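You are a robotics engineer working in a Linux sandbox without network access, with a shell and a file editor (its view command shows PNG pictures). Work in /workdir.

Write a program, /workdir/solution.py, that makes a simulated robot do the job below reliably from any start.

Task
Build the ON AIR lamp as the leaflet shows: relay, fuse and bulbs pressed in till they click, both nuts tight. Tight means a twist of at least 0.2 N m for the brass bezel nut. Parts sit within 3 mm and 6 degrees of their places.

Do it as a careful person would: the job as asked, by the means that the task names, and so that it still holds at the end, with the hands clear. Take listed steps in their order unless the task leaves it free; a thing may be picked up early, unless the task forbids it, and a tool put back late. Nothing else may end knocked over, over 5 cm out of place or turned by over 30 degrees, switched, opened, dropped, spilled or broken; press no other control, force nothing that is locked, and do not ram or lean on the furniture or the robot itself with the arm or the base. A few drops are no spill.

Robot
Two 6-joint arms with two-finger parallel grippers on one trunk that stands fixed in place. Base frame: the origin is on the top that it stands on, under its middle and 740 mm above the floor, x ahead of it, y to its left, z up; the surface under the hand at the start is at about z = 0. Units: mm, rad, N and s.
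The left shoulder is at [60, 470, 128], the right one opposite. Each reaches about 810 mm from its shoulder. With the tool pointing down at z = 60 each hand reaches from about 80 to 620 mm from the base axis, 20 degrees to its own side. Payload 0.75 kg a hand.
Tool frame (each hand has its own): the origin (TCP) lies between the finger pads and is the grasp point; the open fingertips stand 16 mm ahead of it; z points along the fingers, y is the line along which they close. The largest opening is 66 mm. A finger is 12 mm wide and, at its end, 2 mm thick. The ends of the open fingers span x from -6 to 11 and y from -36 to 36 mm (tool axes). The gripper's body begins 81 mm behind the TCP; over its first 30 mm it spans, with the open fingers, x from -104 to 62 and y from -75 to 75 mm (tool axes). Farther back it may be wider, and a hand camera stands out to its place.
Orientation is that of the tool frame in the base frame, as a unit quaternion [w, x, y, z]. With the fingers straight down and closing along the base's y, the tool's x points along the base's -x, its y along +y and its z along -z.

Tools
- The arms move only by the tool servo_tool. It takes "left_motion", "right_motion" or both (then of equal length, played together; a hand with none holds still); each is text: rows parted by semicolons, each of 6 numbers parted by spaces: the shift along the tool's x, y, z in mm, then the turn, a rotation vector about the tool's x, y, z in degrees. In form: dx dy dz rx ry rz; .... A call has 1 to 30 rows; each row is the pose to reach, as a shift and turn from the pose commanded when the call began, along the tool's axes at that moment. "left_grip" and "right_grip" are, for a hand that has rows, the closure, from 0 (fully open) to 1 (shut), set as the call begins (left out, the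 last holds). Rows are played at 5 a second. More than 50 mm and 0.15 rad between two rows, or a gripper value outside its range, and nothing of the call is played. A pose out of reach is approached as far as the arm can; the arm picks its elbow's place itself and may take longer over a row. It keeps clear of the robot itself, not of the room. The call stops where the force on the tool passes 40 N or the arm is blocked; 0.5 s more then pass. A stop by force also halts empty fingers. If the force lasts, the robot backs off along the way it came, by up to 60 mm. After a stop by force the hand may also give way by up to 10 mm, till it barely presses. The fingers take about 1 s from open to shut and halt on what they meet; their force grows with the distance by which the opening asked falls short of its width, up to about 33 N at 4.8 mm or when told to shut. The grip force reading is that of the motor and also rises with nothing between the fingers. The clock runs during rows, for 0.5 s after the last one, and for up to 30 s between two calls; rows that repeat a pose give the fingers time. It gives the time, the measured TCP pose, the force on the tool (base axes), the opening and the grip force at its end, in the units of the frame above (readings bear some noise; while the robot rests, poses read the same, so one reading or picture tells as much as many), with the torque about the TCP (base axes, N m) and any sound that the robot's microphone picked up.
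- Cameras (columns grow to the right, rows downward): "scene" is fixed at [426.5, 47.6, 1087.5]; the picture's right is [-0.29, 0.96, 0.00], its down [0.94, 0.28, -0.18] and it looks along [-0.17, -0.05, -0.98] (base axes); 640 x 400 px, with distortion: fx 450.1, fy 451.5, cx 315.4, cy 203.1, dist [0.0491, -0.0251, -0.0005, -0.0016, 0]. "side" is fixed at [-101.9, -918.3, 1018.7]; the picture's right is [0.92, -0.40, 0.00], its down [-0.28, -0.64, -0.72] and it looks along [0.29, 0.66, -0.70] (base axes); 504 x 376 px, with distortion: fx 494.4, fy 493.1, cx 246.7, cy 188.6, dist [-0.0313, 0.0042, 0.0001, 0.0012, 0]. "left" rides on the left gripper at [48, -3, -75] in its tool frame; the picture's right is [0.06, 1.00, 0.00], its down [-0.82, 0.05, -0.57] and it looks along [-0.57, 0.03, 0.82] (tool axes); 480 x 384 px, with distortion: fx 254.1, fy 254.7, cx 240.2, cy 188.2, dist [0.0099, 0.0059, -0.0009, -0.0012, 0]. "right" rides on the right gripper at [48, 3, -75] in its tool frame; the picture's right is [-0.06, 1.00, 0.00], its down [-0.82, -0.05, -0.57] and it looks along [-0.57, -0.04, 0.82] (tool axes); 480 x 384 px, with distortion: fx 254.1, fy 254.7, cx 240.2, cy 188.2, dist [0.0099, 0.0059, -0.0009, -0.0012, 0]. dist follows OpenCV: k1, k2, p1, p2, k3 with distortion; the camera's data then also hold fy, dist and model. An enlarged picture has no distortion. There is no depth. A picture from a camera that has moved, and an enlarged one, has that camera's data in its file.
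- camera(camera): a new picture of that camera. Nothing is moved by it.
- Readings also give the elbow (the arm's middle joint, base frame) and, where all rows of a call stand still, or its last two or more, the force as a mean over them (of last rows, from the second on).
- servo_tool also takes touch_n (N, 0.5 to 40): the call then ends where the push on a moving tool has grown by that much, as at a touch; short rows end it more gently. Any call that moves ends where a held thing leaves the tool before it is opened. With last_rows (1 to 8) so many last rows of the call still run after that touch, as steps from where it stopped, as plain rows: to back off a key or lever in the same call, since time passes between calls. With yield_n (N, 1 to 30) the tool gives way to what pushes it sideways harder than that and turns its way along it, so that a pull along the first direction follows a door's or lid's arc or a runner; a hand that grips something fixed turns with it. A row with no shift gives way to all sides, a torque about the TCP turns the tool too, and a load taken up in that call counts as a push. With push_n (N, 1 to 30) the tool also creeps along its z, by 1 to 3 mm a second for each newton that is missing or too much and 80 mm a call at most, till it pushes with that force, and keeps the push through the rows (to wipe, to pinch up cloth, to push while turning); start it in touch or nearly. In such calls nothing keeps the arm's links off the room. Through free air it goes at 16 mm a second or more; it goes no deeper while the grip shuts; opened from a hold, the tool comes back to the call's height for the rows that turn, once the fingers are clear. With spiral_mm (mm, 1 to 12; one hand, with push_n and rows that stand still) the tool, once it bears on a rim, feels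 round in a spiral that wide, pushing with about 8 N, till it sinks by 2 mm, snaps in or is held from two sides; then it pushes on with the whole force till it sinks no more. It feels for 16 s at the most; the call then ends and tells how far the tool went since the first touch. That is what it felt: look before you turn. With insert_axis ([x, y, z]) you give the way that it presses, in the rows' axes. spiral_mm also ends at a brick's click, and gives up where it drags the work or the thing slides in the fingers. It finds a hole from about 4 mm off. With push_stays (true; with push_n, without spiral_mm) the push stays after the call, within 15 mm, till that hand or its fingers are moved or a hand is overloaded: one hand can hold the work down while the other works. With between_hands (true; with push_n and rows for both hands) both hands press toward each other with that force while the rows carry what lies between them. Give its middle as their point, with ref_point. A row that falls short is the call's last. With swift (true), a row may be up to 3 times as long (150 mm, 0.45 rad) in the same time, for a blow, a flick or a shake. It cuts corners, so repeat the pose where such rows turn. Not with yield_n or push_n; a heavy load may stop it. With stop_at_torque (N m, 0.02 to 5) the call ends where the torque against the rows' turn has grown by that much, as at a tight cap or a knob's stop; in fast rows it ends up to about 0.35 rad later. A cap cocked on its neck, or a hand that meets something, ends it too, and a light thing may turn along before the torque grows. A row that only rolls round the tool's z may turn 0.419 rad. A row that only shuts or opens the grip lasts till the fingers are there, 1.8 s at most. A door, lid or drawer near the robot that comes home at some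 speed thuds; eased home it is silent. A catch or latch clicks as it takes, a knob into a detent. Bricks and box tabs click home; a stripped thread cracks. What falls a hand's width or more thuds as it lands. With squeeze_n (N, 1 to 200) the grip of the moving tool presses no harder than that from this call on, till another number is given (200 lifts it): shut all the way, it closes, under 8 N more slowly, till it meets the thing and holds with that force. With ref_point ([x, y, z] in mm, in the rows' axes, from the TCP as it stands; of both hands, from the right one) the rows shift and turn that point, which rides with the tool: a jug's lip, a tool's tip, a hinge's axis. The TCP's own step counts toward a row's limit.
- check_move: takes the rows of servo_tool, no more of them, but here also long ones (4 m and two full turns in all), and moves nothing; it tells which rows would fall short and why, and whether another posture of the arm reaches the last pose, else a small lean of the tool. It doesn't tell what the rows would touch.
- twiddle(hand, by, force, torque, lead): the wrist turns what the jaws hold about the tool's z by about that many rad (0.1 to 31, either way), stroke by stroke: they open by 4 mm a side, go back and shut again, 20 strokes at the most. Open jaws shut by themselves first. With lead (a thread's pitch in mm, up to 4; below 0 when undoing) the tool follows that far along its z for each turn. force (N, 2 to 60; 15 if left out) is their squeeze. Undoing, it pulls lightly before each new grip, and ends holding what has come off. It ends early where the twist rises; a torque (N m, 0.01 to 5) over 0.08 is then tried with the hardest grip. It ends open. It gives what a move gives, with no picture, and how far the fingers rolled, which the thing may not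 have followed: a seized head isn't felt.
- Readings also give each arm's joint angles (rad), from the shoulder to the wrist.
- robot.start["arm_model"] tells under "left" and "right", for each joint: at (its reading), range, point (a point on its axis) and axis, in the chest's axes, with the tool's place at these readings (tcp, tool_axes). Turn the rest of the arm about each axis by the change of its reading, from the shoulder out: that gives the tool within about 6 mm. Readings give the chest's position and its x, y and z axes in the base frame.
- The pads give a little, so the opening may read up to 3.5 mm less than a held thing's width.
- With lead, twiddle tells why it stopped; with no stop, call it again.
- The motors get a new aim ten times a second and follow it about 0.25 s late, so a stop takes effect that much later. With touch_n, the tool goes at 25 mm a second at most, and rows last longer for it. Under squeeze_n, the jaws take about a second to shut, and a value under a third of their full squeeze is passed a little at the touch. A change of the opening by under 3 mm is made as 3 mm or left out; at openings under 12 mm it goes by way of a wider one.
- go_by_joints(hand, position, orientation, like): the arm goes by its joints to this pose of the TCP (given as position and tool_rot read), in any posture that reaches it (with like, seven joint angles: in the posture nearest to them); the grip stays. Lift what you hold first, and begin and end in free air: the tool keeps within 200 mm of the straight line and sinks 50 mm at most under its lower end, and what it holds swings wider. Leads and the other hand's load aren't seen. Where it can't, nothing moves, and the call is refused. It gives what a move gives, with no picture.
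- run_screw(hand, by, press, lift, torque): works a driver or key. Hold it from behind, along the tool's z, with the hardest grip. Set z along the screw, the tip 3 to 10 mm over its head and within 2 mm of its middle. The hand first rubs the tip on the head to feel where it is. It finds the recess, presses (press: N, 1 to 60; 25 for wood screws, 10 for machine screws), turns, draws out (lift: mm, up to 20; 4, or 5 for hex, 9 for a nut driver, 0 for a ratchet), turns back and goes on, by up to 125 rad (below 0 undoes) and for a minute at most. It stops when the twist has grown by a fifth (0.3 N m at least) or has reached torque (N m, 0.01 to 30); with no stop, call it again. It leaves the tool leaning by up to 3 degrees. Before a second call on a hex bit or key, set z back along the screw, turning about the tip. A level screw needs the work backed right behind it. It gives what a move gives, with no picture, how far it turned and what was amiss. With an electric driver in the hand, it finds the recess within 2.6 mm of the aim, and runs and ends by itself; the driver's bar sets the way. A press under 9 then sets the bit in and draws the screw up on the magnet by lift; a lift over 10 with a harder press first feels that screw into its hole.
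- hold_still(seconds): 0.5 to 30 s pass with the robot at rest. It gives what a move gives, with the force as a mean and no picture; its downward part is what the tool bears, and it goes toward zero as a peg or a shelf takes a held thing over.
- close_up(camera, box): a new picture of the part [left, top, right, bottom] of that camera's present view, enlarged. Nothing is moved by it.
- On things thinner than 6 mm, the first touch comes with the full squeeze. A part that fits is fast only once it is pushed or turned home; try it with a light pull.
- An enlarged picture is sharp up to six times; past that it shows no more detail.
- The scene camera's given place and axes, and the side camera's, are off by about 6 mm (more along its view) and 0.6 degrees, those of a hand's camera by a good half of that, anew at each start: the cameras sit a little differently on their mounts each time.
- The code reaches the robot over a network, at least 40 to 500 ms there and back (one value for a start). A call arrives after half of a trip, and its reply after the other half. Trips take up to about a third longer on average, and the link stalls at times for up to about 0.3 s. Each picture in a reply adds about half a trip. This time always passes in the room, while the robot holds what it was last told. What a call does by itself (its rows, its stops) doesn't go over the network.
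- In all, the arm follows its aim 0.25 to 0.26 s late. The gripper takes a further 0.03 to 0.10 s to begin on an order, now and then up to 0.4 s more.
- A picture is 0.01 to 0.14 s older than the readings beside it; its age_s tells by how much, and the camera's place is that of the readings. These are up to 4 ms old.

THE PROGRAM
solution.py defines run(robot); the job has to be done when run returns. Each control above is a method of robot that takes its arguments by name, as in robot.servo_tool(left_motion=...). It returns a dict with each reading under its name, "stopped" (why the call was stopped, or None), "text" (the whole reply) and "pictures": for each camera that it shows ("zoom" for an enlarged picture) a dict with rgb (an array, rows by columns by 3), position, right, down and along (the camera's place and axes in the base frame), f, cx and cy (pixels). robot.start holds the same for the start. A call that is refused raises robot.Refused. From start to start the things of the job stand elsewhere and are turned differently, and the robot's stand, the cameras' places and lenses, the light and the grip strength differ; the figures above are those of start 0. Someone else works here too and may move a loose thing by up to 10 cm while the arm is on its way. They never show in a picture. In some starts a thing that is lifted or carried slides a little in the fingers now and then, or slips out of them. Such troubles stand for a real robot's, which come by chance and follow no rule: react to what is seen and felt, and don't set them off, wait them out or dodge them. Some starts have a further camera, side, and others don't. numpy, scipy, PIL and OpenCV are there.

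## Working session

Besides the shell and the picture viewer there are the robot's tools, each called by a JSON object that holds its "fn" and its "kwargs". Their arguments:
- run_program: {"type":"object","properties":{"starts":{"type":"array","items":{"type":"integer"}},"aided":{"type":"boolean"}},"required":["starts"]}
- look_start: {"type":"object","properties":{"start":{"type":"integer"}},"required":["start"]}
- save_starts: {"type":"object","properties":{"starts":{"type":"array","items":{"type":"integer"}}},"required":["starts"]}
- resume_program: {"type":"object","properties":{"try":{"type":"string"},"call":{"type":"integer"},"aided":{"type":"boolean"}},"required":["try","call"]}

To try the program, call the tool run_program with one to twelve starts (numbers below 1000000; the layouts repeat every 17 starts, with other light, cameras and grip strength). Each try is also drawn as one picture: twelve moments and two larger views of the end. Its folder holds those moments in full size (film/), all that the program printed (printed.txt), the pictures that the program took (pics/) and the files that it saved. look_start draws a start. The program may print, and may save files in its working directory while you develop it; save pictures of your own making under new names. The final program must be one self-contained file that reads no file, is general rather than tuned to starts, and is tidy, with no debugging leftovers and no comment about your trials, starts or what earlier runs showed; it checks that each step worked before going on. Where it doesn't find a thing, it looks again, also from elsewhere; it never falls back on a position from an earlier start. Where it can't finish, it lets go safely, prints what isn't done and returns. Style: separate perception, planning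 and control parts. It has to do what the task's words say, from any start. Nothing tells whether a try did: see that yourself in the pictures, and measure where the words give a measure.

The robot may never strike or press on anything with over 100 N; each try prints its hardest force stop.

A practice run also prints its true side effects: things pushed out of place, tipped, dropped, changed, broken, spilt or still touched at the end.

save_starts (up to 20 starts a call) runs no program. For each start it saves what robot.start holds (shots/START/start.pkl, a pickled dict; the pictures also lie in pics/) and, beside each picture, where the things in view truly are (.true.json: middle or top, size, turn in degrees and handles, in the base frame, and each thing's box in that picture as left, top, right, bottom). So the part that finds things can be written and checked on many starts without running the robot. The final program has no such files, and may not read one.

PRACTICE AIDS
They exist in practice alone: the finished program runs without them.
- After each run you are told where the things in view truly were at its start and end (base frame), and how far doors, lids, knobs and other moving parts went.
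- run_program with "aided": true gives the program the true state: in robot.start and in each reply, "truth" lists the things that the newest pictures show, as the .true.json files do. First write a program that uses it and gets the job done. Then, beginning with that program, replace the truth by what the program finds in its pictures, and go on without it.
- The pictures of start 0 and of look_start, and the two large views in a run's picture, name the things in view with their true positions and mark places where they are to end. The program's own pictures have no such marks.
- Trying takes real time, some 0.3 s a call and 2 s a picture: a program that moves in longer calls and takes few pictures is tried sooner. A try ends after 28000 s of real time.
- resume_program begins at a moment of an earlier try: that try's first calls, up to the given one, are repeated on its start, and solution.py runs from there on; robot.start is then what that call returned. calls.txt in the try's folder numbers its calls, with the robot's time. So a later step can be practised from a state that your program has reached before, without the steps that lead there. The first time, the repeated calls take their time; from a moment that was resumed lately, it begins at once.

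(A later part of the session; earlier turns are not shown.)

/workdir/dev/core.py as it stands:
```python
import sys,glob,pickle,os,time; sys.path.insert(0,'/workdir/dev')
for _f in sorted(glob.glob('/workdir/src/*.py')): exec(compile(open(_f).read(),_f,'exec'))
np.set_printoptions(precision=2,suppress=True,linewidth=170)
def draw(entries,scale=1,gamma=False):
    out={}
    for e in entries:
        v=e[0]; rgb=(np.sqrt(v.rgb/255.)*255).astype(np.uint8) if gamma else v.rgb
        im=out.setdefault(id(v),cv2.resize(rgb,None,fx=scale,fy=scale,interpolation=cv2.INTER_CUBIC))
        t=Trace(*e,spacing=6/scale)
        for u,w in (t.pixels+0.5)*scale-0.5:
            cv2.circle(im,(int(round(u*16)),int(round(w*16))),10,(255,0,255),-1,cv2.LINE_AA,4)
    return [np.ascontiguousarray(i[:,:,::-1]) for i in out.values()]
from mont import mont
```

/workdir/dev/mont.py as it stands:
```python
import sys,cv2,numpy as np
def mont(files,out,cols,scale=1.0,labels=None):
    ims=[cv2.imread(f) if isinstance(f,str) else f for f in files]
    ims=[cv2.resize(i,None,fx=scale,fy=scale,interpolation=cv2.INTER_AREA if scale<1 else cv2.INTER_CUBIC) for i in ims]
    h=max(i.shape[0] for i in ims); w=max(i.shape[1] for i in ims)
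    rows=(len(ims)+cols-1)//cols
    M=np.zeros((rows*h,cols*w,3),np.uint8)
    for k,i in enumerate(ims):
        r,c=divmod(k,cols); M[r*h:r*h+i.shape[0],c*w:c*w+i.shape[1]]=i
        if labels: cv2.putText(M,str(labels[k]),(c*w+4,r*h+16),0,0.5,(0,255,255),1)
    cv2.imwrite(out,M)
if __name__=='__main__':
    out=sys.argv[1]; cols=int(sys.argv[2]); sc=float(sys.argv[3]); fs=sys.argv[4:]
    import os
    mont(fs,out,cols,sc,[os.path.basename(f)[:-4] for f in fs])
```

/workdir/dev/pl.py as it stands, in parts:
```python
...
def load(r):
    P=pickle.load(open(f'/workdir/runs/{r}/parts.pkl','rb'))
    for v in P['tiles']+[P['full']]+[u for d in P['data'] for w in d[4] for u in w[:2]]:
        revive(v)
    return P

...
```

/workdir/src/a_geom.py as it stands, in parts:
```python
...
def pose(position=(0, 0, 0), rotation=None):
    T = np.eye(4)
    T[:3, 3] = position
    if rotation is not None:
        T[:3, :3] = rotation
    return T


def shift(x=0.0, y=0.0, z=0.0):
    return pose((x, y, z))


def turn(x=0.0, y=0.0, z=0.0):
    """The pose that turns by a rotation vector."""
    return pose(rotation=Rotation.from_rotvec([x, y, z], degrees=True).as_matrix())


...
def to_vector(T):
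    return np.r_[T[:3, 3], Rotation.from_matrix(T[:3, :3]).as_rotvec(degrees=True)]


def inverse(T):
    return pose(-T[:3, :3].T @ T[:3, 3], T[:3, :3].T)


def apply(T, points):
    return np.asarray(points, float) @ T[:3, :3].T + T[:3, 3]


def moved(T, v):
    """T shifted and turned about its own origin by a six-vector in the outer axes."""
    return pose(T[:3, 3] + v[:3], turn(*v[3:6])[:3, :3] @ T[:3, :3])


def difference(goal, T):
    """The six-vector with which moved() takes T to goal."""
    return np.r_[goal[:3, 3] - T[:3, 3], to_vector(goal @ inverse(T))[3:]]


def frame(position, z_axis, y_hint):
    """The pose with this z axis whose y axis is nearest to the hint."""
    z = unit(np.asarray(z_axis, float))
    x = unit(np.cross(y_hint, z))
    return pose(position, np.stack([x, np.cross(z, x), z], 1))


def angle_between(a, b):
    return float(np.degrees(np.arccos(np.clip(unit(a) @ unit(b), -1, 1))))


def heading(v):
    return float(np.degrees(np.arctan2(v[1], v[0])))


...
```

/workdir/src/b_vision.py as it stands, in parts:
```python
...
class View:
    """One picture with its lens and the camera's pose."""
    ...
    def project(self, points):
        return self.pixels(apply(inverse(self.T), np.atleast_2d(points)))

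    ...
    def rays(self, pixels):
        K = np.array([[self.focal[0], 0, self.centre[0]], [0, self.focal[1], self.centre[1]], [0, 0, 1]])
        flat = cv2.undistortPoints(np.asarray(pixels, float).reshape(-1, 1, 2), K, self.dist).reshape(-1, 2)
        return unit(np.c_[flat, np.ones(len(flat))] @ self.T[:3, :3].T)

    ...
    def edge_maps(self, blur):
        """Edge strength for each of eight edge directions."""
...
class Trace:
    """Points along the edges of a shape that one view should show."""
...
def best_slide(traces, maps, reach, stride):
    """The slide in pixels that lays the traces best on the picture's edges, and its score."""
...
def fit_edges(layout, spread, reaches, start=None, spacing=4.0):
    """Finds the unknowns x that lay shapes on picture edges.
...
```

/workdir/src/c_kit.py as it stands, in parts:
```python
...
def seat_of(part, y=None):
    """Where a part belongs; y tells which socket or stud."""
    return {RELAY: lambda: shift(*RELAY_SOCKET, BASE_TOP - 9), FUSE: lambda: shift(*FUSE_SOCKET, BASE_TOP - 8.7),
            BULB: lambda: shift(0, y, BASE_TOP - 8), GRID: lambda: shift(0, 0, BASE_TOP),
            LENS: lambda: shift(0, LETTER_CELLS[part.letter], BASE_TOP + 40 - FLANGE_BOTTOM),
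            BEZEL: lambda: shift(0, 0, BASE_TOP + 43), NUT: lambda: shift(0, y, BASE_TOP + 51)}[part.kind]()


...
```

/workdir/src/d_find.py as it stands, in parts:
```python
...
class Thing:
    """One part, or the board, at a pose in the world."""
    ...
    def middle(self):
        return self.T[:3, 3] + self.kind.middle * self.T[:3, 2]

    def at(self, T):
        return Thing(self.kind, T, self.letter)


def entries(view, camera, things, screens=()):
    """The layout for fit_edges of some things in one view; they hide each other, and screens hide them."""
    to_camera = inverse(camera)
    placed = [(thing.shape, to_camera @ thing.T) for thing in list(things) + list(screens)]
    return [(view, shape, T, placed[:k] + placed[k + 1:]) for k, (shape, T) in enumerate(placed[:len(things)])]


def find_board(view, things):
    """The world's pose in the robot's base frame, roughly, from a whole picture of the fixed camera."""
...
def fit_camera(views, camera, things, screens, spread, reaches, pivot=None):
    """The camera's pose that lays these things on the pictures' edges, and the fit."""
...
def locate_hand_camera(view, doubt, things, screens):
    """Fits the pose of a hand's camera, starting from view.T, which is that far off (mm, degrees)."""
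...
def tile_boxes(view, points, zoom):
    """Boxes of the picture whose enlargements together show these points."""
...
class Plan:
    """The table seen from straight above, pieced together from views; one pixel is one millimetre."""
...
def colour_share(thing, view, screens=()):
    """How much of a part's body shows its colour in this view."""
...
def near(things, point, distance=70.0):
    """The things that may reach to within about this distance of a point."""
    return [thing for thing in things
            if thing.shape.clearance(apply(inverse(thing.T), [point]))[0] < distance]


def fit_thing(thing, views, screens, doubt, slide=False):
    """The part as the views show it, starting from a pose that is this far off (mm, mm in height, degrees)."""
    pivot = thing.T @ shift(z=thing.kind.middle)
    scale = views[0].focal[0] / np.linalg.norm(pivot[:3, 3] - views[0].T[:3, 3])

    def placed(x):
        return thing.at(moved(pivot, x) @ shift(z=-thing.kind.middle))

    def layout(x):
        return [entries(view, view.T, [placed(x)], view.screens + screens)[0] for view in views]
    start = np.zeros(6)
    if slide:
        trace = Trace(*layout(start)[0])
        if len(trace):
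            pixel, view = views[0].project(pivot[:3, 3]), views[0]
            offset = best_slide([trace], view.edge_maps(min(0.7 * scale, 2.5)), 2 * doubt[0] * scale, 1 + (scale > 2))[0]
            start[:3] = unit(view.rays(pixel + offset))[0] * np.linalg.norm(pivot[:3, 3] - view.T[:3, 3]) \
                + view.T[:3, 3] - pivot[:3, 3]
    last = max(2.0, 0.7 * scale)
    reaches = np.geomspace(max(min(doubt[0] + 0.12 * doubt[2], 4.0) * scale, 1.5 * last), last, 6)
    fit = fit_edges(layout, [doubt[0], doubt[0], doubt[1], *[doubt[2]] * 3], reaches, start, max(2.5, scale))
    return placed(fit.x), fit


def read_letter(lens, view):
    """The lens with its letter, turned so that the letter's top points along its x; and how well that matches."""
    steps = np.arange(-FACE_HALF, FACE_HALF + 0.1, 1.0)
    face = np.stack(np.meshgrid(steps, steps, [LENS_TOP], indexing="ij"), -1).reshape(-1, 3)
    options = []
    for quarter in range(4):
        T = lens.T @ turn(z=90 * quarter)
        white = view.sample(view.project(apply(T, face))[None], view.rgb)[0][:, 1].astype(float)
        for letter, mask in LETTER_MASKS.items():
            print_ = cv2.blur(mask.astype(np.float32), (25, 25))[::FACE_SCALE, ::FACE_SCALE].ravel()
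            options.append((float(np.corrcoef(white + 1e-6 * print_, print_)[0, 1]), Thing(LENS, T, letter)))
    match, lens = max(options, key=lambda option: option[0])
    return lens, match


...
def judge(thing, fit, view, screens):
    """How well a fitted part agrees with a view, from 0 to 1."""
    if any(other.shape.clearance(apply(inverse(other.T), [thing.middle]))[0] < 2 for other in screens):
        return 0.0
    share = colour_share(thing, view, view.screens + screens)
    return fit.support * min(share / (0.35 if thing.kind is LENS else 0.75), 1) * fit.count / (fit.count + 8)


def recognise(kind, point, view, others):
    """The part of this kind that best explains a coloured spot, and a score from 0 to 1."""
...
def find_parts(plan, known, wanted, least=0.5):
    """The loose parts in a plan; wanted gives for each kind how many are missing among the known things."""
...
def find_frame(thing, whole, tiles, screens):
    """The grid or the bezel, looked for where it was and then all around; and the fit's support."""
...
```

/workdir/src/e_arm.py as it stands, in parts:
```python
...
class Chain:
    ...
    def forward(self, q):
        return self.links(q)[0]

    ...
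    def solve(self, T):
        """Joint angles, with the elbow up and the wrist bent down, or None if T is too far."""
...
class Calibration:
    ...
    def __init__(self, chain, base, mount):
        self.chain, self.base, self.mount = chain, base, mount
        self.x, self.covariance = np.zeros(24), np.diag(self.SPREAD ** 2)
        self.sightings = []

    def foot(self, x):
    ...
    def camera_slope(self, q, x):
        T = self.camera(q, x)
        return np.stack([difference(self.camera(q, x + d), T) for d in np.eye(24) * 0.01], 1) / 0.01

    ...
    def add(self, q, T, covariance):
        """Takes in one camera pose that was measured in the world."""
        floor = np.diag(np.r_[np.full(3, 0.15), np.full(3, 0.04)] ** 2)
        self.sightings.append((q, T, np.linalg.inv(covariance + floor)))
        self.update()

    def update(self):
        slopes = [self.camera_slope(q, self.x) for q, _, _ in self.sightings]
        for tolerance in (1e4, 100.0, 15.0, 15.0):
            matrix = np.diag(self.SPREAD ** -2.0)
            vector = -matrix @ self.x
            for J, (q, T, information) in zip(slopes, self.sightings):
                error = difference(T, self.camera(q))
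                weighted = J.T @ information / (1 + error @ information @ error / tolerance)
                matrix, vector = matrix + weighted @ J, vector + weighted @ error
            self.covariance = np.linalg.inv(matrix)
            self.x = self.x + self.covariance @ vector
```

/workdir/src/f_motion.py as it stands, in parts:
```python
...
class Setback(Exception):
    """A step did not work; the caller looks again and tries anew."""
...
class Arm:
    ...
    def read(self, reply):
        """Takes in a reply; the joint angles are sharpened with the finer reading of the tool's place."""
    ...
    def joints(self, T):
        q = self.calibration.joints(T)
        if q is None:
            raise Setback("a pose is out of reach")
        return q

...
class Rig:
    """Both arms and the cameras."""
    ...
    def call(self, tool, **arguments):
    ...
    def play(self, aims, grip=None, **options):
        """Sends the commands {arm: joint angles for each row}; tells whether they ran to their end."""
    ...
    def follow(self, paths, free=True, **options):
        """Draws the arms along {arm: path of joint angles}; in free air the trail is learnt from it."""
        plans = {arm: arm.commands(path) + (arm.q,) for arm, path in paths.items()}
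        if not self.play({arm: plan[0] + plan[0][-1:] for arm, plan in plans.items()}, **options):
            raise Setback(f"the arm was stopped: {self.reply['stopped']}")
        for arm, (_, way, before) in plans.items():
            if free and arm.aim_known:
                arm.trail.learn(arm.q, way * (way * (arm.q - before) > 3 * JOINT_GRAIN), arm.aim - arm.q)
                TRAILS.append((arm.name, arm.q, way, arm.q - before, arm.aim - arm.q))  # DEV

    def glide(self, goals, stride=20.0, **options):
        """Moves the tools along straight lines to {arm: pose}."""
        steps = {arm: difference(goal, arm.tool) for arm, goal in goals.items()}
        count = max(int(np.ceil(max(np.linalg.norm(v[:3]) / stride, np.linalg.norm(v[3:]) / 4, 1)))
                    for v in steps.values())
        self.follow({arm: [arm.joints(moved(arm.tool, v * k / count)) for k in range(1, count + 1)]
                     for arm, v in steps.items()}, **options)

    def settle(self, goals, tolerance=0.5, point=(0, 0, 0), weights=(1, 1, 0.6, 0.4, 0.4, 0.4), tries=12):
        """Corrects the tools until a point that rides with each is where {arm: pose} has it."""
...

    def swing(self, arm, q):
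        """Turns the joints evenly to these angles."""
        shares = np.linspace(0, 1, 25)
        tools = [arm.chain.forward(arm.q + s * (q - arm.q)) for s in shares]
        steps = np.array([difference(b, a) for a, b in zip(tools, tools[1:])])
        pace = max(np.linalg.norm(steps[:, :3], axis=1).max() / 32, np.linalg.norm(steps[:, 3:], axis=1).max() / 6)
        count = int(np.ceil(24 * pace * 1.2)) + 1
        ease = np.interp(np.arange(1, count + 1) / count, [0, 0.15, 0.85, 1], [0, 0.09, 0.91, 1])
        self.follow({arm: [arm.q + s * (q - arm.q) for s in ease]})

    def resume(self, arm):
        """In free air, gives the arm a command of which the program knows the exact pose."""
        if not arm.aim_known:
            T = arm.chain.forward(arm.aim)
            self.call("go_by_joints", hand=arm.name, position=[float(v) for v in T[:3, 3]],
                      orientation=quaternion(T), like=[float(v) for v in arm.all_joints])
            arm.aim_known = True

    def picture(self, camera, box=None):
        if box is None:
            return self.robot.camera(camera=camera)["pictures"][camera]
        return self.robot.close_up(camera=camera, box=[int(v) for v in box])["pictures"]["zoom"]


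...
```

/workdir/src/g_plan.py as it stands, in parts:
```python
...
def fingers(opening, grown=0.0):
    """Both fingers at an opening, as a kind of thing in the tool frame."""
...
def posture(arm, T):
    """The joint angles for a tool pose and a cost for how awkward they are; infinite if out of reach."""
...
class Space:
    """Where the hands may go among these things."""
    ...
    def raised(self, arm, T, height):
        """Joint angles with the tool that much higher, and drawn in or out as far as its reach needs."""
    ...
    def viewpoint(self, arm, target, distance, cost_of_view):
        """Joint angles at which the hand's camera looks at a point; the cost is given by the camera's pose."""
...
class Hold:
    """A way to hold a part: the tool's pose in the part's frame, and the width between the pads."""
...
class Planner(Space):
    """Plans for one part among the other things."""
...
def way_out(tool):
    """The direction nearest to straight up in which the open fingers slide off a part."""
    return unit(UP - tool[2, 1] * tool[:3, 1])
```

```bash
cd /workdir; python - <<'E'
s=open('src/d_find.py').read()
old=s[s.index('def fit_thing('):s.index('def read_letter')]
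new='''def fit_thing(thing, views, screens, doubt, slide=False, axes=np.eye(3)):
    """The part as the views show it. doubt is how far off it may be: mm, mm in height and degrees,
    or six such figures along and about the given axes."""
    doubt = np.array(doubt if len(doubt) == 6 else [doubt[0], *doubt, doubt[2], doubt[2]], float)
    pivot = thing.T @ shift(z=thing.kind.middle)
    distance = np.linalg.norm(pivot[:3, 3] - views[0].T[:3, 3])
    scale = views[0].focal[0] / distance

    def placed(x):
        return thing.at(moved(pivot, np.r_[axes @ x[:3], axes @ x[3:]]) @ shift(z=-thing.kind.middle))

    def layout(x):
        return [entries(view, view.T, [placed(x)], view.screens + screens)[0] for view in views]
    start = np.zeros(6)
    if slide:
        view = views[0]
        offset, _ = best_slide([Trace(*layout(start)[0])], view.edge_maps(min(0.7 * scale, 2.5)),
                               2 * doubt[0] * scale, 1 + (scale > 2))
        start[:3] = (view.T[:3, 3] + distance * view.rays(view.project(pivot[:3, 3]) + offset)[0] - pivot[:3, 3]) @ axes
    last = max(2.0, 0.7 * scale)
    reaches = np.geomspace(max(min(doubt[0] + 0.12 * doubt[4], 4.0) * scale, 1.5 * last), last, 6)
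    fit = fit_edges(layout, doubt, reaches, start, max(2.5, scale))
    return placed(fit.x), fit


'''
s=s.replace(old,new)
open('src/d_find.py','w').write(s)

s=open('src/e_arm.py').read()
s=s.replace('''        self.sightings = []
''','''        self.sightings, self.slopes = [], []
''')
s=s.replace('''        slopes = [self.camera_slope(q, self.x) for q, _, _ in self.sightings]
''','''        kept = self.slopes if len(self.slopes) > 4 else []
        self.slopes = kept + [self.camera_slope(q, self.x) for q, _, _ in self.sightings[len(kept):]]
''').replace("zip(slopes, self.sightings)","zip(self.slopes, self.sightings)")
open('src/e_arm.py','w').write(s)

s=open('src/f_motion.py').read()
old=s[s.index('    def swing(self, arm, q):'):s.index('    def resume(self, arm):')]
new='''    def swing(self, arm, stops, **options):
        """Turns the joints evenly from one set of angles to the next."""
        path = []
        for a, b in zip([arm.q] + stops, stops):
            tools = [arm.chain.forward(a + share * (b - a)) for share in np.linspace(0, 1, 13)]
            steps = np.array([difference(T, before) for before, T in zip(tools, tools[1:])])
            pace = max(np.linalg.norm(steps[:, :3], axis=1).max() / 32, np.linalg.norm(steps[:, 3:], axis=1).max() / 6)
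            count = int(np.ceil(12 * pace * 1.2)) + 1
            ease = np.interp(np.arange(1, count + 1) / count, [0, 0.15, 0.85, 1], [0, 0.09, 0.91, 1])
            path += [a + share * (b - a) for share in ease]
        self.follow({arm: path}, **options)

    def grip(self, arm, width, **options):
        """Sets the opening while the arm stands still."""
        self.play({arm: [arm.aim] * 3}, grip=width, **options)

'''
s=s.replace(old,new)
s=s.replace('''        for arm, (_, way, before) in plans.items():
            if free and arm.aim_known:''','''        for arm, (_, way, before) in plans.items():
            if np.abs(arm.q - arm.aim).max() > 0.08:
                arm.aim, arm.aim_known = arm.q, False
                raise Setback("the arm fell short of its way")
            if free and arm.aim_known:''')
open('src/f_motion.py','w').write(s)
E
cat > src/h_bench.py <<'E'


# ======================================================================================
# Perception, part 3: keeping track of the things on the bench.
# ======================================================================================

PARTS = (LENS, RELAY, FUSE, NUT, BULB)
AREA = np.array([[-160, -520], [320, 520]])
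DOWN = turn(y=180)
# Where each hand's camera looks to learn the arm: x, y toward its own side, distance, turn and lean.
SURVEY_LOOKS = ((40, 110, 230, 0, 0), (150, 260, 230, -70, 0), (20, 100, 190, 80, 0), (0, 40, 190, 20, -35),
                (160, 280, 210, 30, -20), (100, 60, 210, -100, 10), (10, 110, 180, -30, 25), (0, 120, 170, 160, 0))


class Bench:
    """What the program knows of the things, and the looks by which it learns it."""

    def __init__(self, rig):
        self.rig, self.board = rig, Thing(BOARD, np.eye(4))
        self.things = [self.board, Thing(GRID, shift(110, 0, MAT_TOP)), Thing(BEZEL, shift(RAILS[0][0], 0, MAT_TOP + 8))]
        self.scene = None

    def loose(self, kind):
        return [thing for thing in self.things if thing.kind is kind and not thing.fitted]

    def others(self, part):
        return [thing for thing in self.things if thing is not part]

    def space(self, without=None):
        return Space(self.rig.arms, self.others(without))

    def travel(self, arm, q, part=None, held=None, **options):
        """Takes the arm to these joint angles on a free way; held is the part in the tool frame."""
        way = self.space(part if held else None).way(arm, q, held)
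        if way is None:
            raise Setback("there is no free way for the arm")
        self.rig.swing(arm, way, **options)

    def park(self, arm):
        """Takes the arm to its own side, out of the fixed camera's view and the other arm's way."""
        q = arm.chain.solve(shift(260, 560 * arm.side, 220) @ DOWN)
        if np.abs(q - arm.q).max() > 0.05:
            if self.scene is None:
                self.rig.swing(arm, [q])
            else:
                self.travel(arm, q)

    def survey(self):
        """Finds the board, and every part that is not fitted yet, with the fixed camera."""
        for arm in self.rig.arms:
            self.park(arm)
        whole = View(self.rig.picture("scene"), self.scene)
        if self.scene is None:
            whole.T = inverse(find_board(whole, self.things)) @ whole.given
        points = [(x, y, 15) for x in range(*AREA[:, 0], 30) for y in range(*AREA[:, 1], 30)]
        tiles = [View(self.rig.picture("scene", box), whole.T) for box in tile_boxes(whole, np.array(points), 3)]
        if self.scene is None:
            self.place_cameras(whole, tiles)
        known = [thing for thing in self.things if thing.fitted or thing.kind not in PARTS]
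        for thing in known[1:]:
            if not thing.fitted:
                thing.T = find_frame(thing, whole, tiles, [other for other in known if other is not thing])[0].T
        plan = Plan(tiles, *AREA)
        for view in tiles:
            view.level = plan.level
        self.things = known + find_parts(plan, known, self.missing(known))
        dev_things(self)  # DEV

    @staticmethod
    def missing(things):
        return {kind: kind.count - sum(thing.kind is kind for thing in things) for kind in PARTS}

    def place_cameras(self, whole, tiles):
        """Ties the fixed camera, and through it the robot, to the board."""
        camera, fit = fit_camera(tiles, whole.T, self.things, (), [10, 10, 10, 1, 1, 1], (12, 8, 5, 4), (90, 0, 20))
        camera, fit = fit_camera(tiles, camera, [self.board], self.things[1:], [5, 5, 5, 0.5, 0.5, 0.5], (4, 3, 2), (90, 0, 20))
        if fit.support < 0.5:
            raise Setback("the lamp's base is not in sight")
        self.scene = camera
        for view in tiles + [whole]:
            view.T = camera
        base = camera @ inverse(whole.given)
        for arm in self.rig.arms:
            arm.calibration.base = shift(*base[:2, 3]) @ turn(z=heading(base[:3, 0]))

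    def look(self, arm, part=None, held=None):
        """A view from the hand's camera. What it shows of the board also refines the arm's calibration."""
        self.rig.call("hold_still", seconds=0.5)
        calibration = arm.calibration
        view = View(self.rig.picture(arm.name), calibration.camera(arm.q))
        riding = [Thing(fingers(round(arm.width), 1.5), np.eye(4))] + ([held] if held else [])
        doubt = calibration.doubt(arm.q)
        marks = self.things[:3 if doubt[1] > 0.4 else 1]

        def screens(camera):
            tool = camera @ inverse(calibration.seat())
            return [thing.at(tool @ thing.T) for thing in riding] + [
                thing for thing in self.others(part if held else None) if thing not in marks]
        camera, fit = locate_hand_camera(view, doubt, marks, screens)
        dev_look(self, arm, view, camera, fit)  # DEV
        if fit.support > 0.42 and fit.count > 60:
            calibration.add(arm.q, camera, 4 * fit.covariance)
        view.T = calibration.camera(arm.q)
        view.screens = [riding[0].at(arm.tool)]
        return view

    def calibrate(self, arm):
        """Learns where the arm truly is, from views of the board in different postures."""
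        for x, y, distance, yaw, lean in SURVEY_LOOKS:
            seat = arm.calibration.seat()
            camera = turn(z=yaw * arm.side) @ turn(y=lean) @ DOWN @ pose(rotation=seat[:3, :3])
            tool = shift(*((x, y * arm.side, 20) - distance * camera[:3, 2])) @ camera @ inverse(seat)
            tool[2, 3] = max(tool[2, 3], 130)
            q, _ = posture(arm, tool)
            if q is not None:
                self.rig.swing(arm, [q])
                self.look(arm)
        if len(arm.calibration.sightings) < 4:
            raise Setback(f"the {arm.name} hand's camera does not find the board")
        self.park(arm)

    def view_of(self, arm, part, earlier, distance=165):
        """A view of a part from close by, from another direction than the earlier views."""
        def cost(camera, q):
            apart = min([angle_between(camera[:3, 2], view.T[:3, 2]) for view in earlier] + [50])
            return (50 - apart) / 10 + (angle_between(camera[:3, 2], -UP) / 45) ** 2 + 0.15 * np.abs(q - arm.q).sum()
        q = self.space().viewpoint(arm, part.middle, distance, cost)
        if q is None:
            raise Setback(f"the {part} cannot be looked at")
        self.travel(arm, q, grip=WIDEST)
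        return self.look(arm)

    def examine(self, arm, part):
        """Measures where a loose part lies, from two sides; gives the views."""
        frame_like = part.kind not in PARTS
        views, screens = [], near(self.others(part), part.middle, 250 if frame_like else 70)
        for _ in range(2):
            views.append(self.view_of(arm, part, views, 230 if frame_like else 165))
        starts = [fit_thing(part, [view], screens, (4.0, 4.0, 2.0 if frame_like else 6.0), slide=True)[0] for view in views]
        if not frame_like:
            starts += [recognise(part.kind, part.middle, view, screens)[0] for view in views]
        options = []
        for start in [part] + [start for start in starts if start and start.letter == part.letter]:
            for doubt in ((3.0, 3.0, 2.0 if frame_like else 10.0), (1.5, 1.5, 1.0 if frame_like else 6.0)):
                start, fit = fit_thing(start, views, screens, doubt)
            options.append((np.mean([judge(start, fit, view, screens) for view in views]), start))
        score, found = max(options, key=lambda option: option[0])
        dev_fit("examine", part, found, score, views, screens)  # DEV
        if score < 0.55:
            raise Setback(f"the {part} is not where it was seen")
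        part.T = found.T
        return views

    def in_hand(self, arm, part, held):
        """The held part's pose in the tool frame, measured anew."""
        view = self.look(arm, part, held)
        start, options = held.at(arm.tool @ held.T), []
        for doubt, slide in (((1.0, 0.6, 1.0, 0.7, 2.5, 0.7), False), ((4.0, 1.0, 4.0, 1.5, 15.0, 1.5), True)):
            found, fit = fit_thing(start, [view], [], doubt, slide, arm.tool[:3, :3])
            options.append((judge(found, fit, view, []) - 0.05 * slide, found))
        score, found = max(options, key=lambda option: option[0])
        dev_fit("in hand", start, found, score, [view], [], arm.tool)  # DEV
        if score < 0.4:
            raise Setback(f"the {part} is not in the fingers as it was taken")
        return held.at(inverse(arm.tool) @ found.T)
E
python - <<'E'
s=open('/workdir/src/d_find.py').read()
s=s.replace('''    share = colour_share(thing, view, view.screens + screens)
    return fit.support''','''    share = colour_share(thing, view, view.screens + screens) if thing.kind.colours else 1.0
    return fit.support''')
open('/workdir/src/d_find.py','w').write(s)
E
cat > src/i_skills.py <<'E'


# ======================================================================================
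# Control, part 3: taking, laying down, pressing in and screwing on.
# ======================================================================================

def along(direction, distance, T):
    return shift(*distance * direction) @ T


class Worker:
    """Carries out the legs that the planner gives."""

    def __init__(self, bench):
        self.bench, self.rig = bench, bench.rig

    def planner(self, part):
        return Planner(self.rig.arms, self.bench.things, part)

    def plan(self, part, goal):
        leg = self.planner(part).plan(goal)
        if leg is None:
            raise Setback(f"the {part} cannot be taken where it lies")
        dev_plan(part, leg)  # DEV
        return leg

    def employ(self, arm):
        for other in self.rig.arms:
            if other is not arm:
                self.bench.park(other)

    def hover(self, arm, tool, height, part=None, held=None, **options):
        """Brings the tool to about this height over a pose."""
        for q in self.bench.space().raised(arm, tool, height):
            return self.bench.travel(arm, q, part, held, **options)
        raise Setback("a pose is out of reach")

    def rise(self, arm, height, direction=UP, **options):
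        """Draws the tool straight away, then on as far as the arm reaches."""
        start = arm.tool
        path = [arm.joints(along(direction, step, start)) for step in (4, 10, 18) if step < height]
        self.rig.follow({arm: path + self.bench.space().raised(arm, along(direction - UP, 18, start), height)},
                        free=False, **options)

    def take(self, part, take, views):
        """Closes the fingers on a part and lifts it; gives the part in the tool frame."""
        arm, bench, rig = take.arm, self.bench, self.rig
        self.hover(arm, take.tool, 45, grip=WIDEST)
        view, screens = bench.look(arm), near(bench.others(part), part.middle, 250)
        seen, fit = fit_thing(part.at(take.T), [view] + views, screens, (1.0, 1.0, 2.0))
        _, last = fit_thing(seen, [view], screens, (0.3, 0.3, 0.5))
        dev_fit("hover", part.at(take.T), seen, judge(seen, last, view, screens), [view], screens)  # DEV
        if last.count > 30 and judge(seen, last, view, screens) < 0.4:
            raise Setback(f"the {part} has moved")
        tool = seen.T @ take.hold.G
        rig.glide({arm: along(way_out(tool), 20, tool)}, grip=take.opening)
        rig.settle({arm: along(way_out(tool), 20, tool)}, 1.2 if take.gap > 3 else 0.6, (0, 0, 12))
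        rig.glide({arm: tool}, stride=6, free=False)
        rig.settle({arm: tool}, 0.7, (0, 0, 12), (1, 1, 1, 0.3, 0.3, 0.3), tries=4)
        held = part.at(inverse(arm.tool) @ seen.T)
        dev_note("at grasp", to_vector(inverse(tool) @ arm.tool), "opening", arm.width, take.opening)  # DEV
        held.T[1, 3] -= apply(held.T, inverse(take.hold.G @ np.eye(4)) @ np.eye(4) @ np.array([0, 0, 0, 1.0]) if False else (0, 0, part.kind.middle))[1] - apply(inverse(take.hold.G), (0, 0, part.kind.middle))[1]
        rig.grip(arm, 0)
        dev_note("closed", arm.width, take.hold.width)  # DEV
        if not -5 < arm.width - take.hold.width < 2.5:
            raise Setback(f"the fingers missed the {part}")
        self.rise(arm, 45, way_out(tool))
        return bench.in_hand(arm, part, held)

    def present(self, arm, part, held, hold, goal, height):
        """Carries the held part to this height over its goal; gives the part in hand and the tool's goal."""
        put = self.planner(part).put(arm, Hold(inverse(held.T), hold.width, hold.lean, 0.0), goal)
        if put is None:
            raise Setback(f"the {part} cannot be put down as it is held")
        self.hover(arm, put.tool, height, part, held)
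        held = self.bench.in_hand(arm, part, held)
        return held, put.T @ inverse(held.T)

    def release(self, arm, hold):
        self.rig.grip(arm, min(hold.width + 2 * RELEASE_GAP, WIDEST))
        self.rise(arm, 45, way_out(arm.tool))

    def lay_down(self, arm, part, held, hold, goal):
        held, tool = self.present(arm, part, held, hold, goal, 35)
        self.rig.glide({arm: along(UP, 3, tool)}, stride=10)
        self.rig.glide({arm: along(UP, -0.5, tool)}, free=False)
        part.T = arm.tool @ held.T
        self.release(arm, hold)
E
python - <<'E'
s=open('/workdir/src/i_skills.py').read()
a=s.index("        held.T[1, 3] -="); b=s.index("        rig.grip(arm, 0)")
s=s[:a]+"        held.T[1, 3] += (inverse(take.hold.G) - held.T)[1] @ (0, 0, part.kind.middle, 1)\n"+s[b:]
open('/workdir/src/i_skills.py','w').write(s)
E
cat > src/z_dev.py <<'E'
DEVSTATE = dict(n=0, save=True)  # DEV
def dev_note(*a):  # DEV
    print("     ", *[np.round(x, 2) if isinstance(x, (float, np.ndarray)) else x for x in a])  # DEV
def dev_things(bench):  # DEV
    print("   survey:", " ".join(f"{t.letter or t.kind.name[:2]}{t.middle[:2].round().astype(int)}".replace(" ", ",") for t in bench.things[1:] if not t.fitted))  # DEV
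def dev_look(bench, arm, view, camera, fit):  # DEV
    e = difference(camera @ inverse(arm.calibration.seat()), arm.tool)  # DEV
    DEVSTATE["look"] = "cal %.1f/%.2f(%.2f,%d)" % (np.linalg.norm(e[:3]), np.linalg.norm(e[3:]), fit.support, fit.count)  # DEV
    if len(arm.calibration.sightings) < 8: print("      ", DEVSTATE["look"], end="")  # DEV
def dev_plan(part, leg):  # DEV
    take, put, last = leg  # DEV
    print(f"   plan {part}: {take.arm.name} lean {take.hold.lean}{'B' if put.tool[2, 0] < 0 else 'A'} w{take.hold.width} gap {take.gap} G{to_vector(inverse(take.hold.G))[:3].round(1)} cost {take.cost:.1f}+{take.hold.cost:.1f}+{put.cost:.1f}", "" if last else f"stopover {put.T[:3, 3].round()}")  # DEV
def dev_fit(label, before, found, score, views, screens, axes=np.eye(4)):  # DEV
    d = axes[:3, :3].T @ (found.middle - before.middle); r = axes[:3, :3].T @ (np.degrees(np.cross(before.T[:3, 2], found.T[:3, 2])) if not found.kind.period else difference(found.T, before.T)[3:])  # DEV
    DEVSTATE["n"] += 1  # DEV
    print(f"      #{DEVSTATE['n']} {label} {found} score {score:.2f} moved {d.round(1)} {r.round(1)} {DEVSTATE.get('look')}".replace("  ", " "))  # DEV
    ims = []  # DEV
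    for v in views:  # DEV
        big = found.kind not in PARTS; k = 1.2 if big else 3  # DEV
        im = cv2.resize(v.rgb, None, fx=k, fy=k, interpolation=cv2.INTER_CUBIC)[:, :, ::-1].copy()  # DEV
        for u, w in (Trace(*entries(v, v.T, [found], v.screens + screens)[0], spacing=3).pixels + 0.5) * k - 0.5:  # DEV
            cv2.circle(im, (int(round(u * 16)), int(round(w * 16))), 12, (255, 0, 255), -1, cv2.LINE_AA, 4)  # DEV
        if not big:  # DEV
            u, w = np.clip(v.project(found.middle)[0], 0, v.size).astype(int) * k  # DEV
            im = cv2.copyMakeBorder(im, 240, 240, 240, 240, 0)[w:w + 480, u:u + 480]  # DEV
        ims.append(im)  # DEV
    for j, im in enumerate(ims): cv2.imwrite(f"fit{DEVSTATE['n']:03d}{'abcd'[j]}.jpg", im)  # DEV
E
cat > dev/harness.py <<'E'
from core import *
import core
KINDS={k.name:k for k in (BOARD,GRID,BEZEL,BULB,FUSE,RELAY,NUT,LENS)}
class Counter:
    def __init__(s,robot,n=0): s._r=robot; s.n=n; s.start=robot.start; s.Refused=robot.Refused; s.truth=None
    def __getattr__(s,name):
        f=getattr(s._r,name)
        def g(**k):
            s.n+=1; r=f(**k)
            if r.get('truth'): s.truth=r['truth']['things'] if isinstance(r['truth'],dict) else r['truth']
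            return r
        return g
def pack(t): return None if t is None else (t.kind.name,t.T,t.letter,t.fitted)
def unpack(p):
    if p is None: return None
    t=Thing(KINDS[p[0]],p[1],p[2]); t.fitted=p[3]; return t
def checkpoint(bench,label,**extra):
    n=bench.rig.robot.n
    pickle.dump(dict(n=n,arms=bench.rig.arms,things=[pack(t) for t in bench.things],scene=bench.scene,extra=extra),open(f'ck{n:04d}_{label}.pkl','wb'))
    print('   checkpoint',n,label)
def restore(robot,path):
    C=pickle.load(open(glob.glob('/workdir/runs/'+path)[0],'rb'))
    rig=Rig.__new__(Rig); rig.robot=Counter(robot,C['n']); rig.arms=C['arms']
    bench=Bench(rig); bench.things=[unpack(p) for p in C['things']]; bench.board=bench.things[0]; bench.scene=C['scene']
    return bench,C['extra']
def boot(robot):
    rig=Rig(Counter(robot)); bench=Bench(rig)
    for a in rig.arms: rig.resume(a)
    bench.survey()
    for a in rig.arms: bench.calibrate(a); print()
    checkpoint(bench,'boot')
    return bench
def truth_of(bench,word):
    bench.rig.picture('scene'); o=bench.rig.arms[0].calibration.base[:3,3]; y0=35 if o[1]<0 else -65
    return [(np.array(t['centre'])-[260,y0,0],t['tilt'],t['foot_top_z']) for t in bench.rig.robot.truth if word in t['name']]
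E
cat > solution.py <<'E'
import sys; sys.path.insert(0,'/workdir/dev')
from harness import *
def run(robot):
    bench=boot(robot); w=Worker(bench); rig=bench.rig
    part=bench.loose(FUSE)[0]; goal=seat_of(part)
    take,put,last=w.plan(part,goal); arm=take.arm
    views=bench.examine(arm,part)
    take,put,last=w.plan(part,goal)
    held=w.take(part,take,views)
    held,tool=w.present(arm,part,held,take.hold,put.T,25)
    checkpoint(bench,'fuse',held=pack(held),tool=tool,hold=take.hold,arm=arm.name)
E
```

```text
(no output)
```

{"fn": "run_program", "kwargs": {"starts": [1], "aided": true}}

```text
start 1: the program ran to its end; ended at 238 s after 89 calls; force stops 0; side effects: oa fuse is still touched; picture: runs/016_start1/film.png
truly, at the start (base frame, mm): white reflector grid middle [370.0, 35.0, 32.0], turned -90.0 degrees; red letter lens middle [170.0, -60.0, 17.0], turned -38.0 degrees; red letter lens middle [230.0, -377.0, 17.0], turned 88.0 degrees; red letter lens middle [147.0, 274.0, 11.0], turned 120.0 degrees; red letter lens middle [453.0, 473.0, 11.0], turned -68.0 degrees; red letter lens middle [282.0, 366.0, 21.0], turned -115.0 degrees; black lamp bezel middle [463.0, 35.0, 22.0], turned -90.0 degrees; blue tally relay middle [323.0, 259.0, 19.0], turned -18.0 degrees; orange fuse carrier middle [296.0, -186.0, 17.0], turned 136.0 degrees; push-in bulb middle [477.0, 261.0, 19.0], turned -60.0 degrees; push-in bulb middle [381.0, 459.0, 9.0], turned 60.0 degrees; push-in bulb middle [318.0, 460.0, 9.0], turned -122.0 degrees; push-in bulb middle [307.0, -274.0, 19.0], turned -61.0 degrees; push-in bulb middle [339.0, -359.0, 19.0], turned -146.0 degrees; brass bezel nut middle [504.0, -340.0, 17.0], turned 21.0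 degrees; brass bezel nut middle [379.0, -269.0, 17.0], turned 25.0 degrees
truly, at the end (base frame, mm): white reflector grid middle [370.0, 35.0, 32.0], turned -90.0 degrees; red letter lens middle [170.0, -60.0, 17.0], turned -38.0 degrees; red letter lens middle [230.0, -377.0, 17.0], turned 88.0 degrees; red letter lens middle [147.0, 274.0, 11.0], turned 120.0 degrees; red letter lens middle [453.0, 473.0, 11.0], turned -68.0 degrees; red letter lens middle [282.0, 366.0, 21.0], turned -115.0 degrees; black lamp bezel middle [463.0, 35.0, 22.0], turned -90.0 degrees; blue tally relay middle [323.0, 259.0, 19.0], turned -18.0 degrees; orange fuse carrier middle [246.0, 58.0, 57.0], turned -74.0 degrees; push-in bulb middle [479.0, 263.0, 19.0], turned 29.0 degrees; push-in bulb middle [381.0, 459.0, 9.0], turned 60.0 degrees; push-in bulb middle [318.0, 460.0, 9.0], turned -122.0 degrees; push-in bulb middle [310.0, -272.0, 19.0], turned 28.0 degrees; push-in bulb middle [341.0, -362.0, 19.0], turned -57.0 degrees; brass bezel nut middle [504.0, -340.0, 17.0], turned 21.0 degrees; brass bezel nut middle [379.0, -269.0, 17.0], turned 25.0 degrees
   survey: gr[110,,,0] be[203,,,0] O[-90,-95] I[193,438] R[,22,331] A[-113,,239] N[,-30,-414] re[,62,219] fu[,,39,-224] nu[,119,-304] nu[,241,-375] bu[,,43,-302] bu[,,86,-390] bu[213,233] bu[118,417] bu[,63,432]
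       cal 14.1/1.48(0.93,680)       cal 7.1/0.51(0.98,644)       cal 2.6/0.25(0.99,732)       cal 0.9/0.41(0.98,616)       cal 0.4/0.05(0.99,229)       cal 0.2/0.09(0.93,304)       cal 0.4/0.22(0.99,166)       cal 0.3/0.07(0.98,343)
       cal 11.6/3.82(0.92,634)       cal 10.0/0.31(0.93,541)       cal 1.2/0.27(0.99,683)       cal 2.4/0.38(0.93,605)       cal 0.4/0.12(0.95,175)       cal 0.7/0.20(0.94,308)       cal 0.7/0.21(0.99,156)       cal 0.3/0.16(0.98,307)
   checkpoint 69 boot
   plan fuse: right lean 55B w14.1 gap 7 G[18.4  0.  25. ] cost 0.4+1.0+0.9 
   #1 examine fuse score 0.73 moved [0.1 0.2 0.3] [-0.4 -0.3 0.7] cal 0.3/0.09(0.92,229)
   plan fuse: right lean 55B w14.1 gap 7 G[18.4  0.  23.5] cost 0.4+0.8+0.9 
   #2 hover fuse score 0.75 moved [-0. -0.1 0. ] [-0. -0. -0.1] cal 0.9/0.14(0.98,108)
      at grasp [-0.25 -0.32 -0.39  0.08  0.08  0.31] opening 28.1 28.1
      closed 12.5 14.1
   #3 in hand fuse score 0.80 moved [-0.2 0. -0.1] [ 0. 0. -0.] cal 0.5/0.05(0.98,105)
   #4 in hand fuse score 0.83 moved [-0.1 -0. -0.1] [-0.  0.7 0. ] cal 0.6/0.42(0.98,259)
   checkpoint 89 fuse
```

```bash
cd /workdir; ls runs/016_start1 runs/016_start1/pics | head -60; tail -5 runs/016_start1/calls.txt | cut -c1-200; python dev/mont.py view/a.png 5 0.75 runs/016_start1/fit*.jpg
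```

```text
runs/016_start1:
calls.txt
ck0069_boot.pkl
ck0089_fuse.pkl
film
film.png
fit001a.jpg
fit001b.jpg
fit002a.jpg
fit003a.jpg
fit004a.jpg
pics
printed.txt
solution.py

runs/016_start1/pics:
000_left.json
000_left.png
000_right.json
000_right.png
000_scene.json
000_scene.png
000_side.json
000_side.png
007_scene.json
007_scene.png
008_zoom.json
008_zoom.png
009_zoom.json
009_zoom.png
010_zoom.json
010_zoom.png
011_zoom.json
011_zoom.png
012_zoom.json
012_zoom.png
013_zoom.json
013_zoom.png
015_zoom.json
015_zoom.png
016_zoom.json
016_zoom.png
020_left.json
020_left.png
024_left.json
024_left.png
029_left.json
029_left.png
033_left.json
033_left.png
037_left.json
037_left.png
041_left.json
041_left.png
045_left.json
045_left.png
050_left.json
050_left.png
057_right.json
057_right.png
85 224.9 s camera
86 232.4 s servo_tool
87 235.9 s servo_tool
88 237.3 s hold_still
89 237.8 s camera
```

View /workdir/view/a.png

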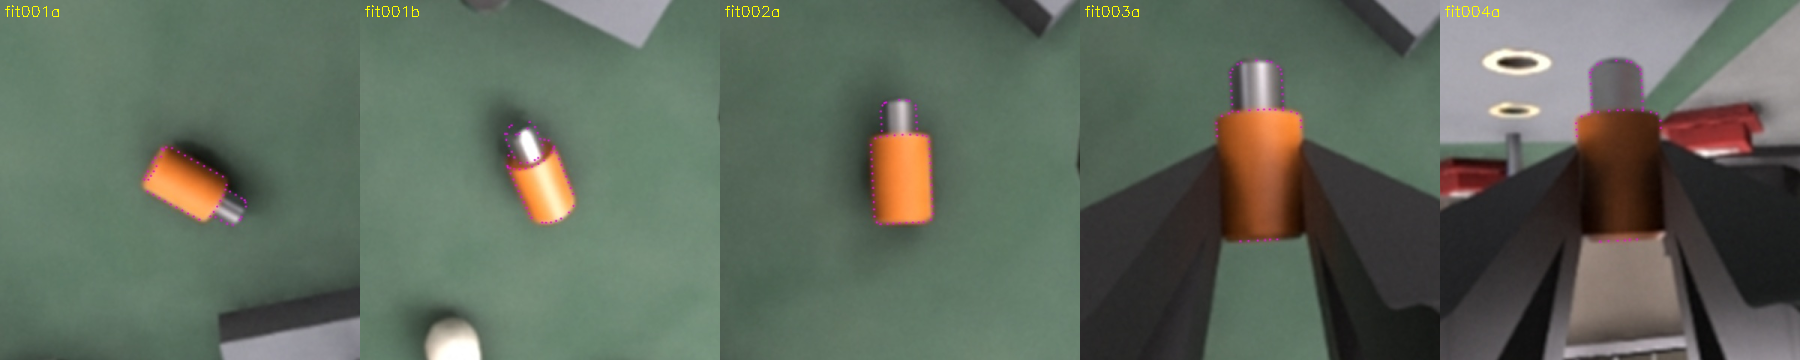

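```bash
cd /workdir; cat > solution.py <<'E'
import sys; sys.path.insert(0,'/workdir/dev')
from harness import *
def run(robot):
    bench,X=restore(robot,'016_start1/ck0089*'); w=Worker(bench); rig=bench.rig
    arm=[a for a in rig.arms if a.name==X['arm']][0]; held=unpack(X['held']); tool=X['tool']; part=bench.loose(FUSE)[0]; goal=seat_of(part)
    tip=held.T[:3,3]
    def show(l): P=arm.tool@held.T; print(l,'tip',(P[:3,3]-goal[:3,3]).round(2),'tilt',np.degrees(P[:2,2]).round(1),'F',arm.force,'w',arm.width)
    show('start')
    rig.glide({arm:along(UP,11,tool)},stride=6); show('11')
    print(rig.settle({arm:along(UP,11,tool)},0.3,tip,(1,1,0.4,0.25,0.25,0.25))); show('settled')
    for h in (8,6,4,2,0,-2,-4,-6,-8,-10):
        q=arm.joints(along(UP,h,tool))
        rig.follow({arm:[q]},free=False); show(h)
        if 'click' in rig.reply['text']: break
    bench.in_hand(arm,part,held)
    w.release(arm,X['hold'])
    print(truth_of(bench,'fuse'))
E
```

```text
(no output)
```

{"fn": "resume_program", "kwargs": {"try": "016_start1", "call": 89, "aided": true}}

```text
start 1: the program ran to its end; ended at 264 s after 19 calls; force stops 0; side effects: none; picture: runs/017_start1/film.png
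truly, at the start (base frame, mm): white reflector grid middle [370.0, 35.0, 32.0], turned -90.0 degrees; red letter lens middle [170.0, -60.0, 17.0], turned -38.0 degrees; red letter lens middle [230.0, -377.0, 17.0], turned 88.0 degrees; red letter lens middle [147.0, 274.0, 11.0], turned 120.0 degrees; red letter lens middle [453.0, 473.0, 11.0], turned -68.0 degrees; red letter lens middle [282.0, 366.0, 21.0], turned -115.0 degrees; black lamp bezel middle [463.0, 35.0, 22.0], turned -90.0 degrees; blue tally relay middle [323.0, 259.0, 19.0], turned -18.0 degrees; orange fuse carrier middle [296.0, -186.0, 17.0], turned 136.0 degrees; push-in bulb middle [477.0, 261.0, 19.0], turned -60.0 degrees; push-in bulb middle [381.0, 459.0, 9.0], turned 60.0 degrees; push-in bulb middle [318.0, 460.0, 9.0], turned -122.0 degrees; push-in bulb middle [307.0, -274.0, 19.0], turned -61.0 degrees; push-in bulb middle [339.0, -359.0, 19.0], turned -146.0 degrees; brass bezel nut middle [504.0, -340.0, 17.0], turned 21.0 degrees; brass bezel nut middle [379.0, -269.0, 17.0], turned 25.0 degrees
truly, at the end (base frame, mm): white reflector grid middle [370.0, 35.0, 32.0], turned -90.0 degrees; red letter lens middle [170.0, -60.0, 17.0], turned -37.0 degrees; red letter lens middle [230.0, -377.0, 17.0], turned 88.0 degrees; red letter lens middle [147.0, 274.0, 11.0], turned 120.0 degrees; red letter lens middle [453.0, 473.0, 11.0], turned -68.0 degrees; red letter lens middle [282.0, 366.0, 21.0], turned -115.0 degrees; black lamp bezel middle [463.0, 35.0, 22.0], turned -90.0 degrees; blue tally relay middle [323.0, 259.0, 19.0], turned -18.0 degrees; orange fuse carrier middle [246.0, 60.0, 33.0], turned -74.0 degrees; push-in bulb middle [479.0, 263.0, 19.0], turned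 29.0 degrees; push-in bulb middle [381.0, 459.0, 9.0], turned 60.0 degrees; push-in bulb middle [318.0, 460.0, 9.0], turned -122.0 degrees; push-in bulb middle [310.0, -272.0, 19.0], turned 28.0 degrees; push-in bulb middle [341.0, -362.0, 19.0], turned -57.0 degrees; brass bezel nut middle [504.0, -340.0, 17.0], turned 21.0 degrees; brass bezel nut middle [379.0, -269.0, 17.0], turned 25.0 degrees
start tip [-0.15 -0.47 25.14] tilt [-0.1  0.9] F [1.2 0.8 2.7] w 12.5
11 tip [ 1.65 -0.27 11.43] tilt [-0.1  0.3] F [0.9 1.1 1.9] w 12.5
0.3094500116437475
settled tip [ 0.17  0.15 10.5 ] tilt [0.2 0.1] F [ 0.7 -0.1 -1.6] w 12.5
8 tip [0.41 0.9  9.4 ] tilt [ 0.  -0.1] F [0.6 0.6 3.2] w 12.5
6 tip [-0.37  0.87  8.31] tilt [ 0.1 -0.2] F [-1.2  0.3  4.4] w 12.5
4 tip [-0.43  1.16  7.7 ] tilt [ 0.  -0.2] F [-2.1 -4.2  4.6] w 12.5
2 tip [-0.31  1.1   6.79] tilt [ 0.2 -0.6] F [-1.3 -1.8  6. ] w 12.5
0 tip [-0.31  1.31  6.06] tilt [ 0.3 -0.5] F [ -5.3 -14.6  10. ] w 12.5
-2 tip [-0.2   1.13  5.14] tilt [ 0.2 -0.6] F [-2.7 -9.6 12.1] w 12.5
-4 tip [-0.19  1.4   4.62] tilt [ 0.4 -0.7] F [-2.5 -8.6 12.4] w 12.5
-6 tip [-0.09  1.71  4.31] tilt [ 0.4 -0.9] F [ -3.3 -10.1  15.3] w 12.5
-8 tip [-0.17  1.65  4.04] tilt [ 0.4 -0.9] F [ -5.1 -15.1  14.6] w 12.5
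-10 tip [-0.36  1.83  1.58] tilt [ 0.4 -0.8] F [ -3.9 -13.3  14.4] w 12.5
   #1 in hand fuse score 0.41 moved [-0.3 -0. -0. ] [-0. -0. 0.] cal 0.5/0.14(0.93,196)
[(array([-14.,  25.,  33.]), 1, [19.0, 48.0])]
```

```bash
cd /workdir; cat > solution.py <<'E'
import sys; sys.path.insert(0,'/workdir/dev')
from harness import *
def run(robot):
    bench,X=restore(robot,'016_start1/ck0089*'); w=Worker(bench); rig=bench.rig
    arm=[a for a in rig.arms if a.name==X['arm']][0]; held=unpack(X['held']); tool=X['tool']; part=bench.loose(FUSE)[0]; goal=seat_of(part)
    tip=held.T[:3,3]
    def show(l): P=arm.tool@held.T; print(l,'tip',(P[:3,3]-goal[:3,3]).round(2),'tilt',np.degrees(P[:2,2]).round(1),'F',arm.force,'w',arm.width)
    rig.glide({arm:along(UP,11,tool)},stride=6); show('11')
    print(rig.settle({arm:along(UP,11,tool)},0.3,tip,(1,1,0.4,0.25,0.25,0.25))); show('settled')
    axis=-(arm.chain.forward(arm.q)[:3,:3].T@arm.tool[:3,:3]@np.eye(3))@arm.tool[2,:3]
    axis=-arm.tool[2,:3]
    rig.play({arm:[arm.aim]*3},spiral_mm=3,push_n=25,insert_axis=[float(v) for v in axis]); show('spiral')
    rig.call('hold_still',seconds=0.5); show('after')
    print(truth_of(bench,'fuse'))
    rig.play({arm:[arm.aim]*10},push_n=30,insert_axis=[float(v) for v in axis]); show('push')
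    print(truth_of(bench,'fuse'))
E
```

```text
(no output)
```

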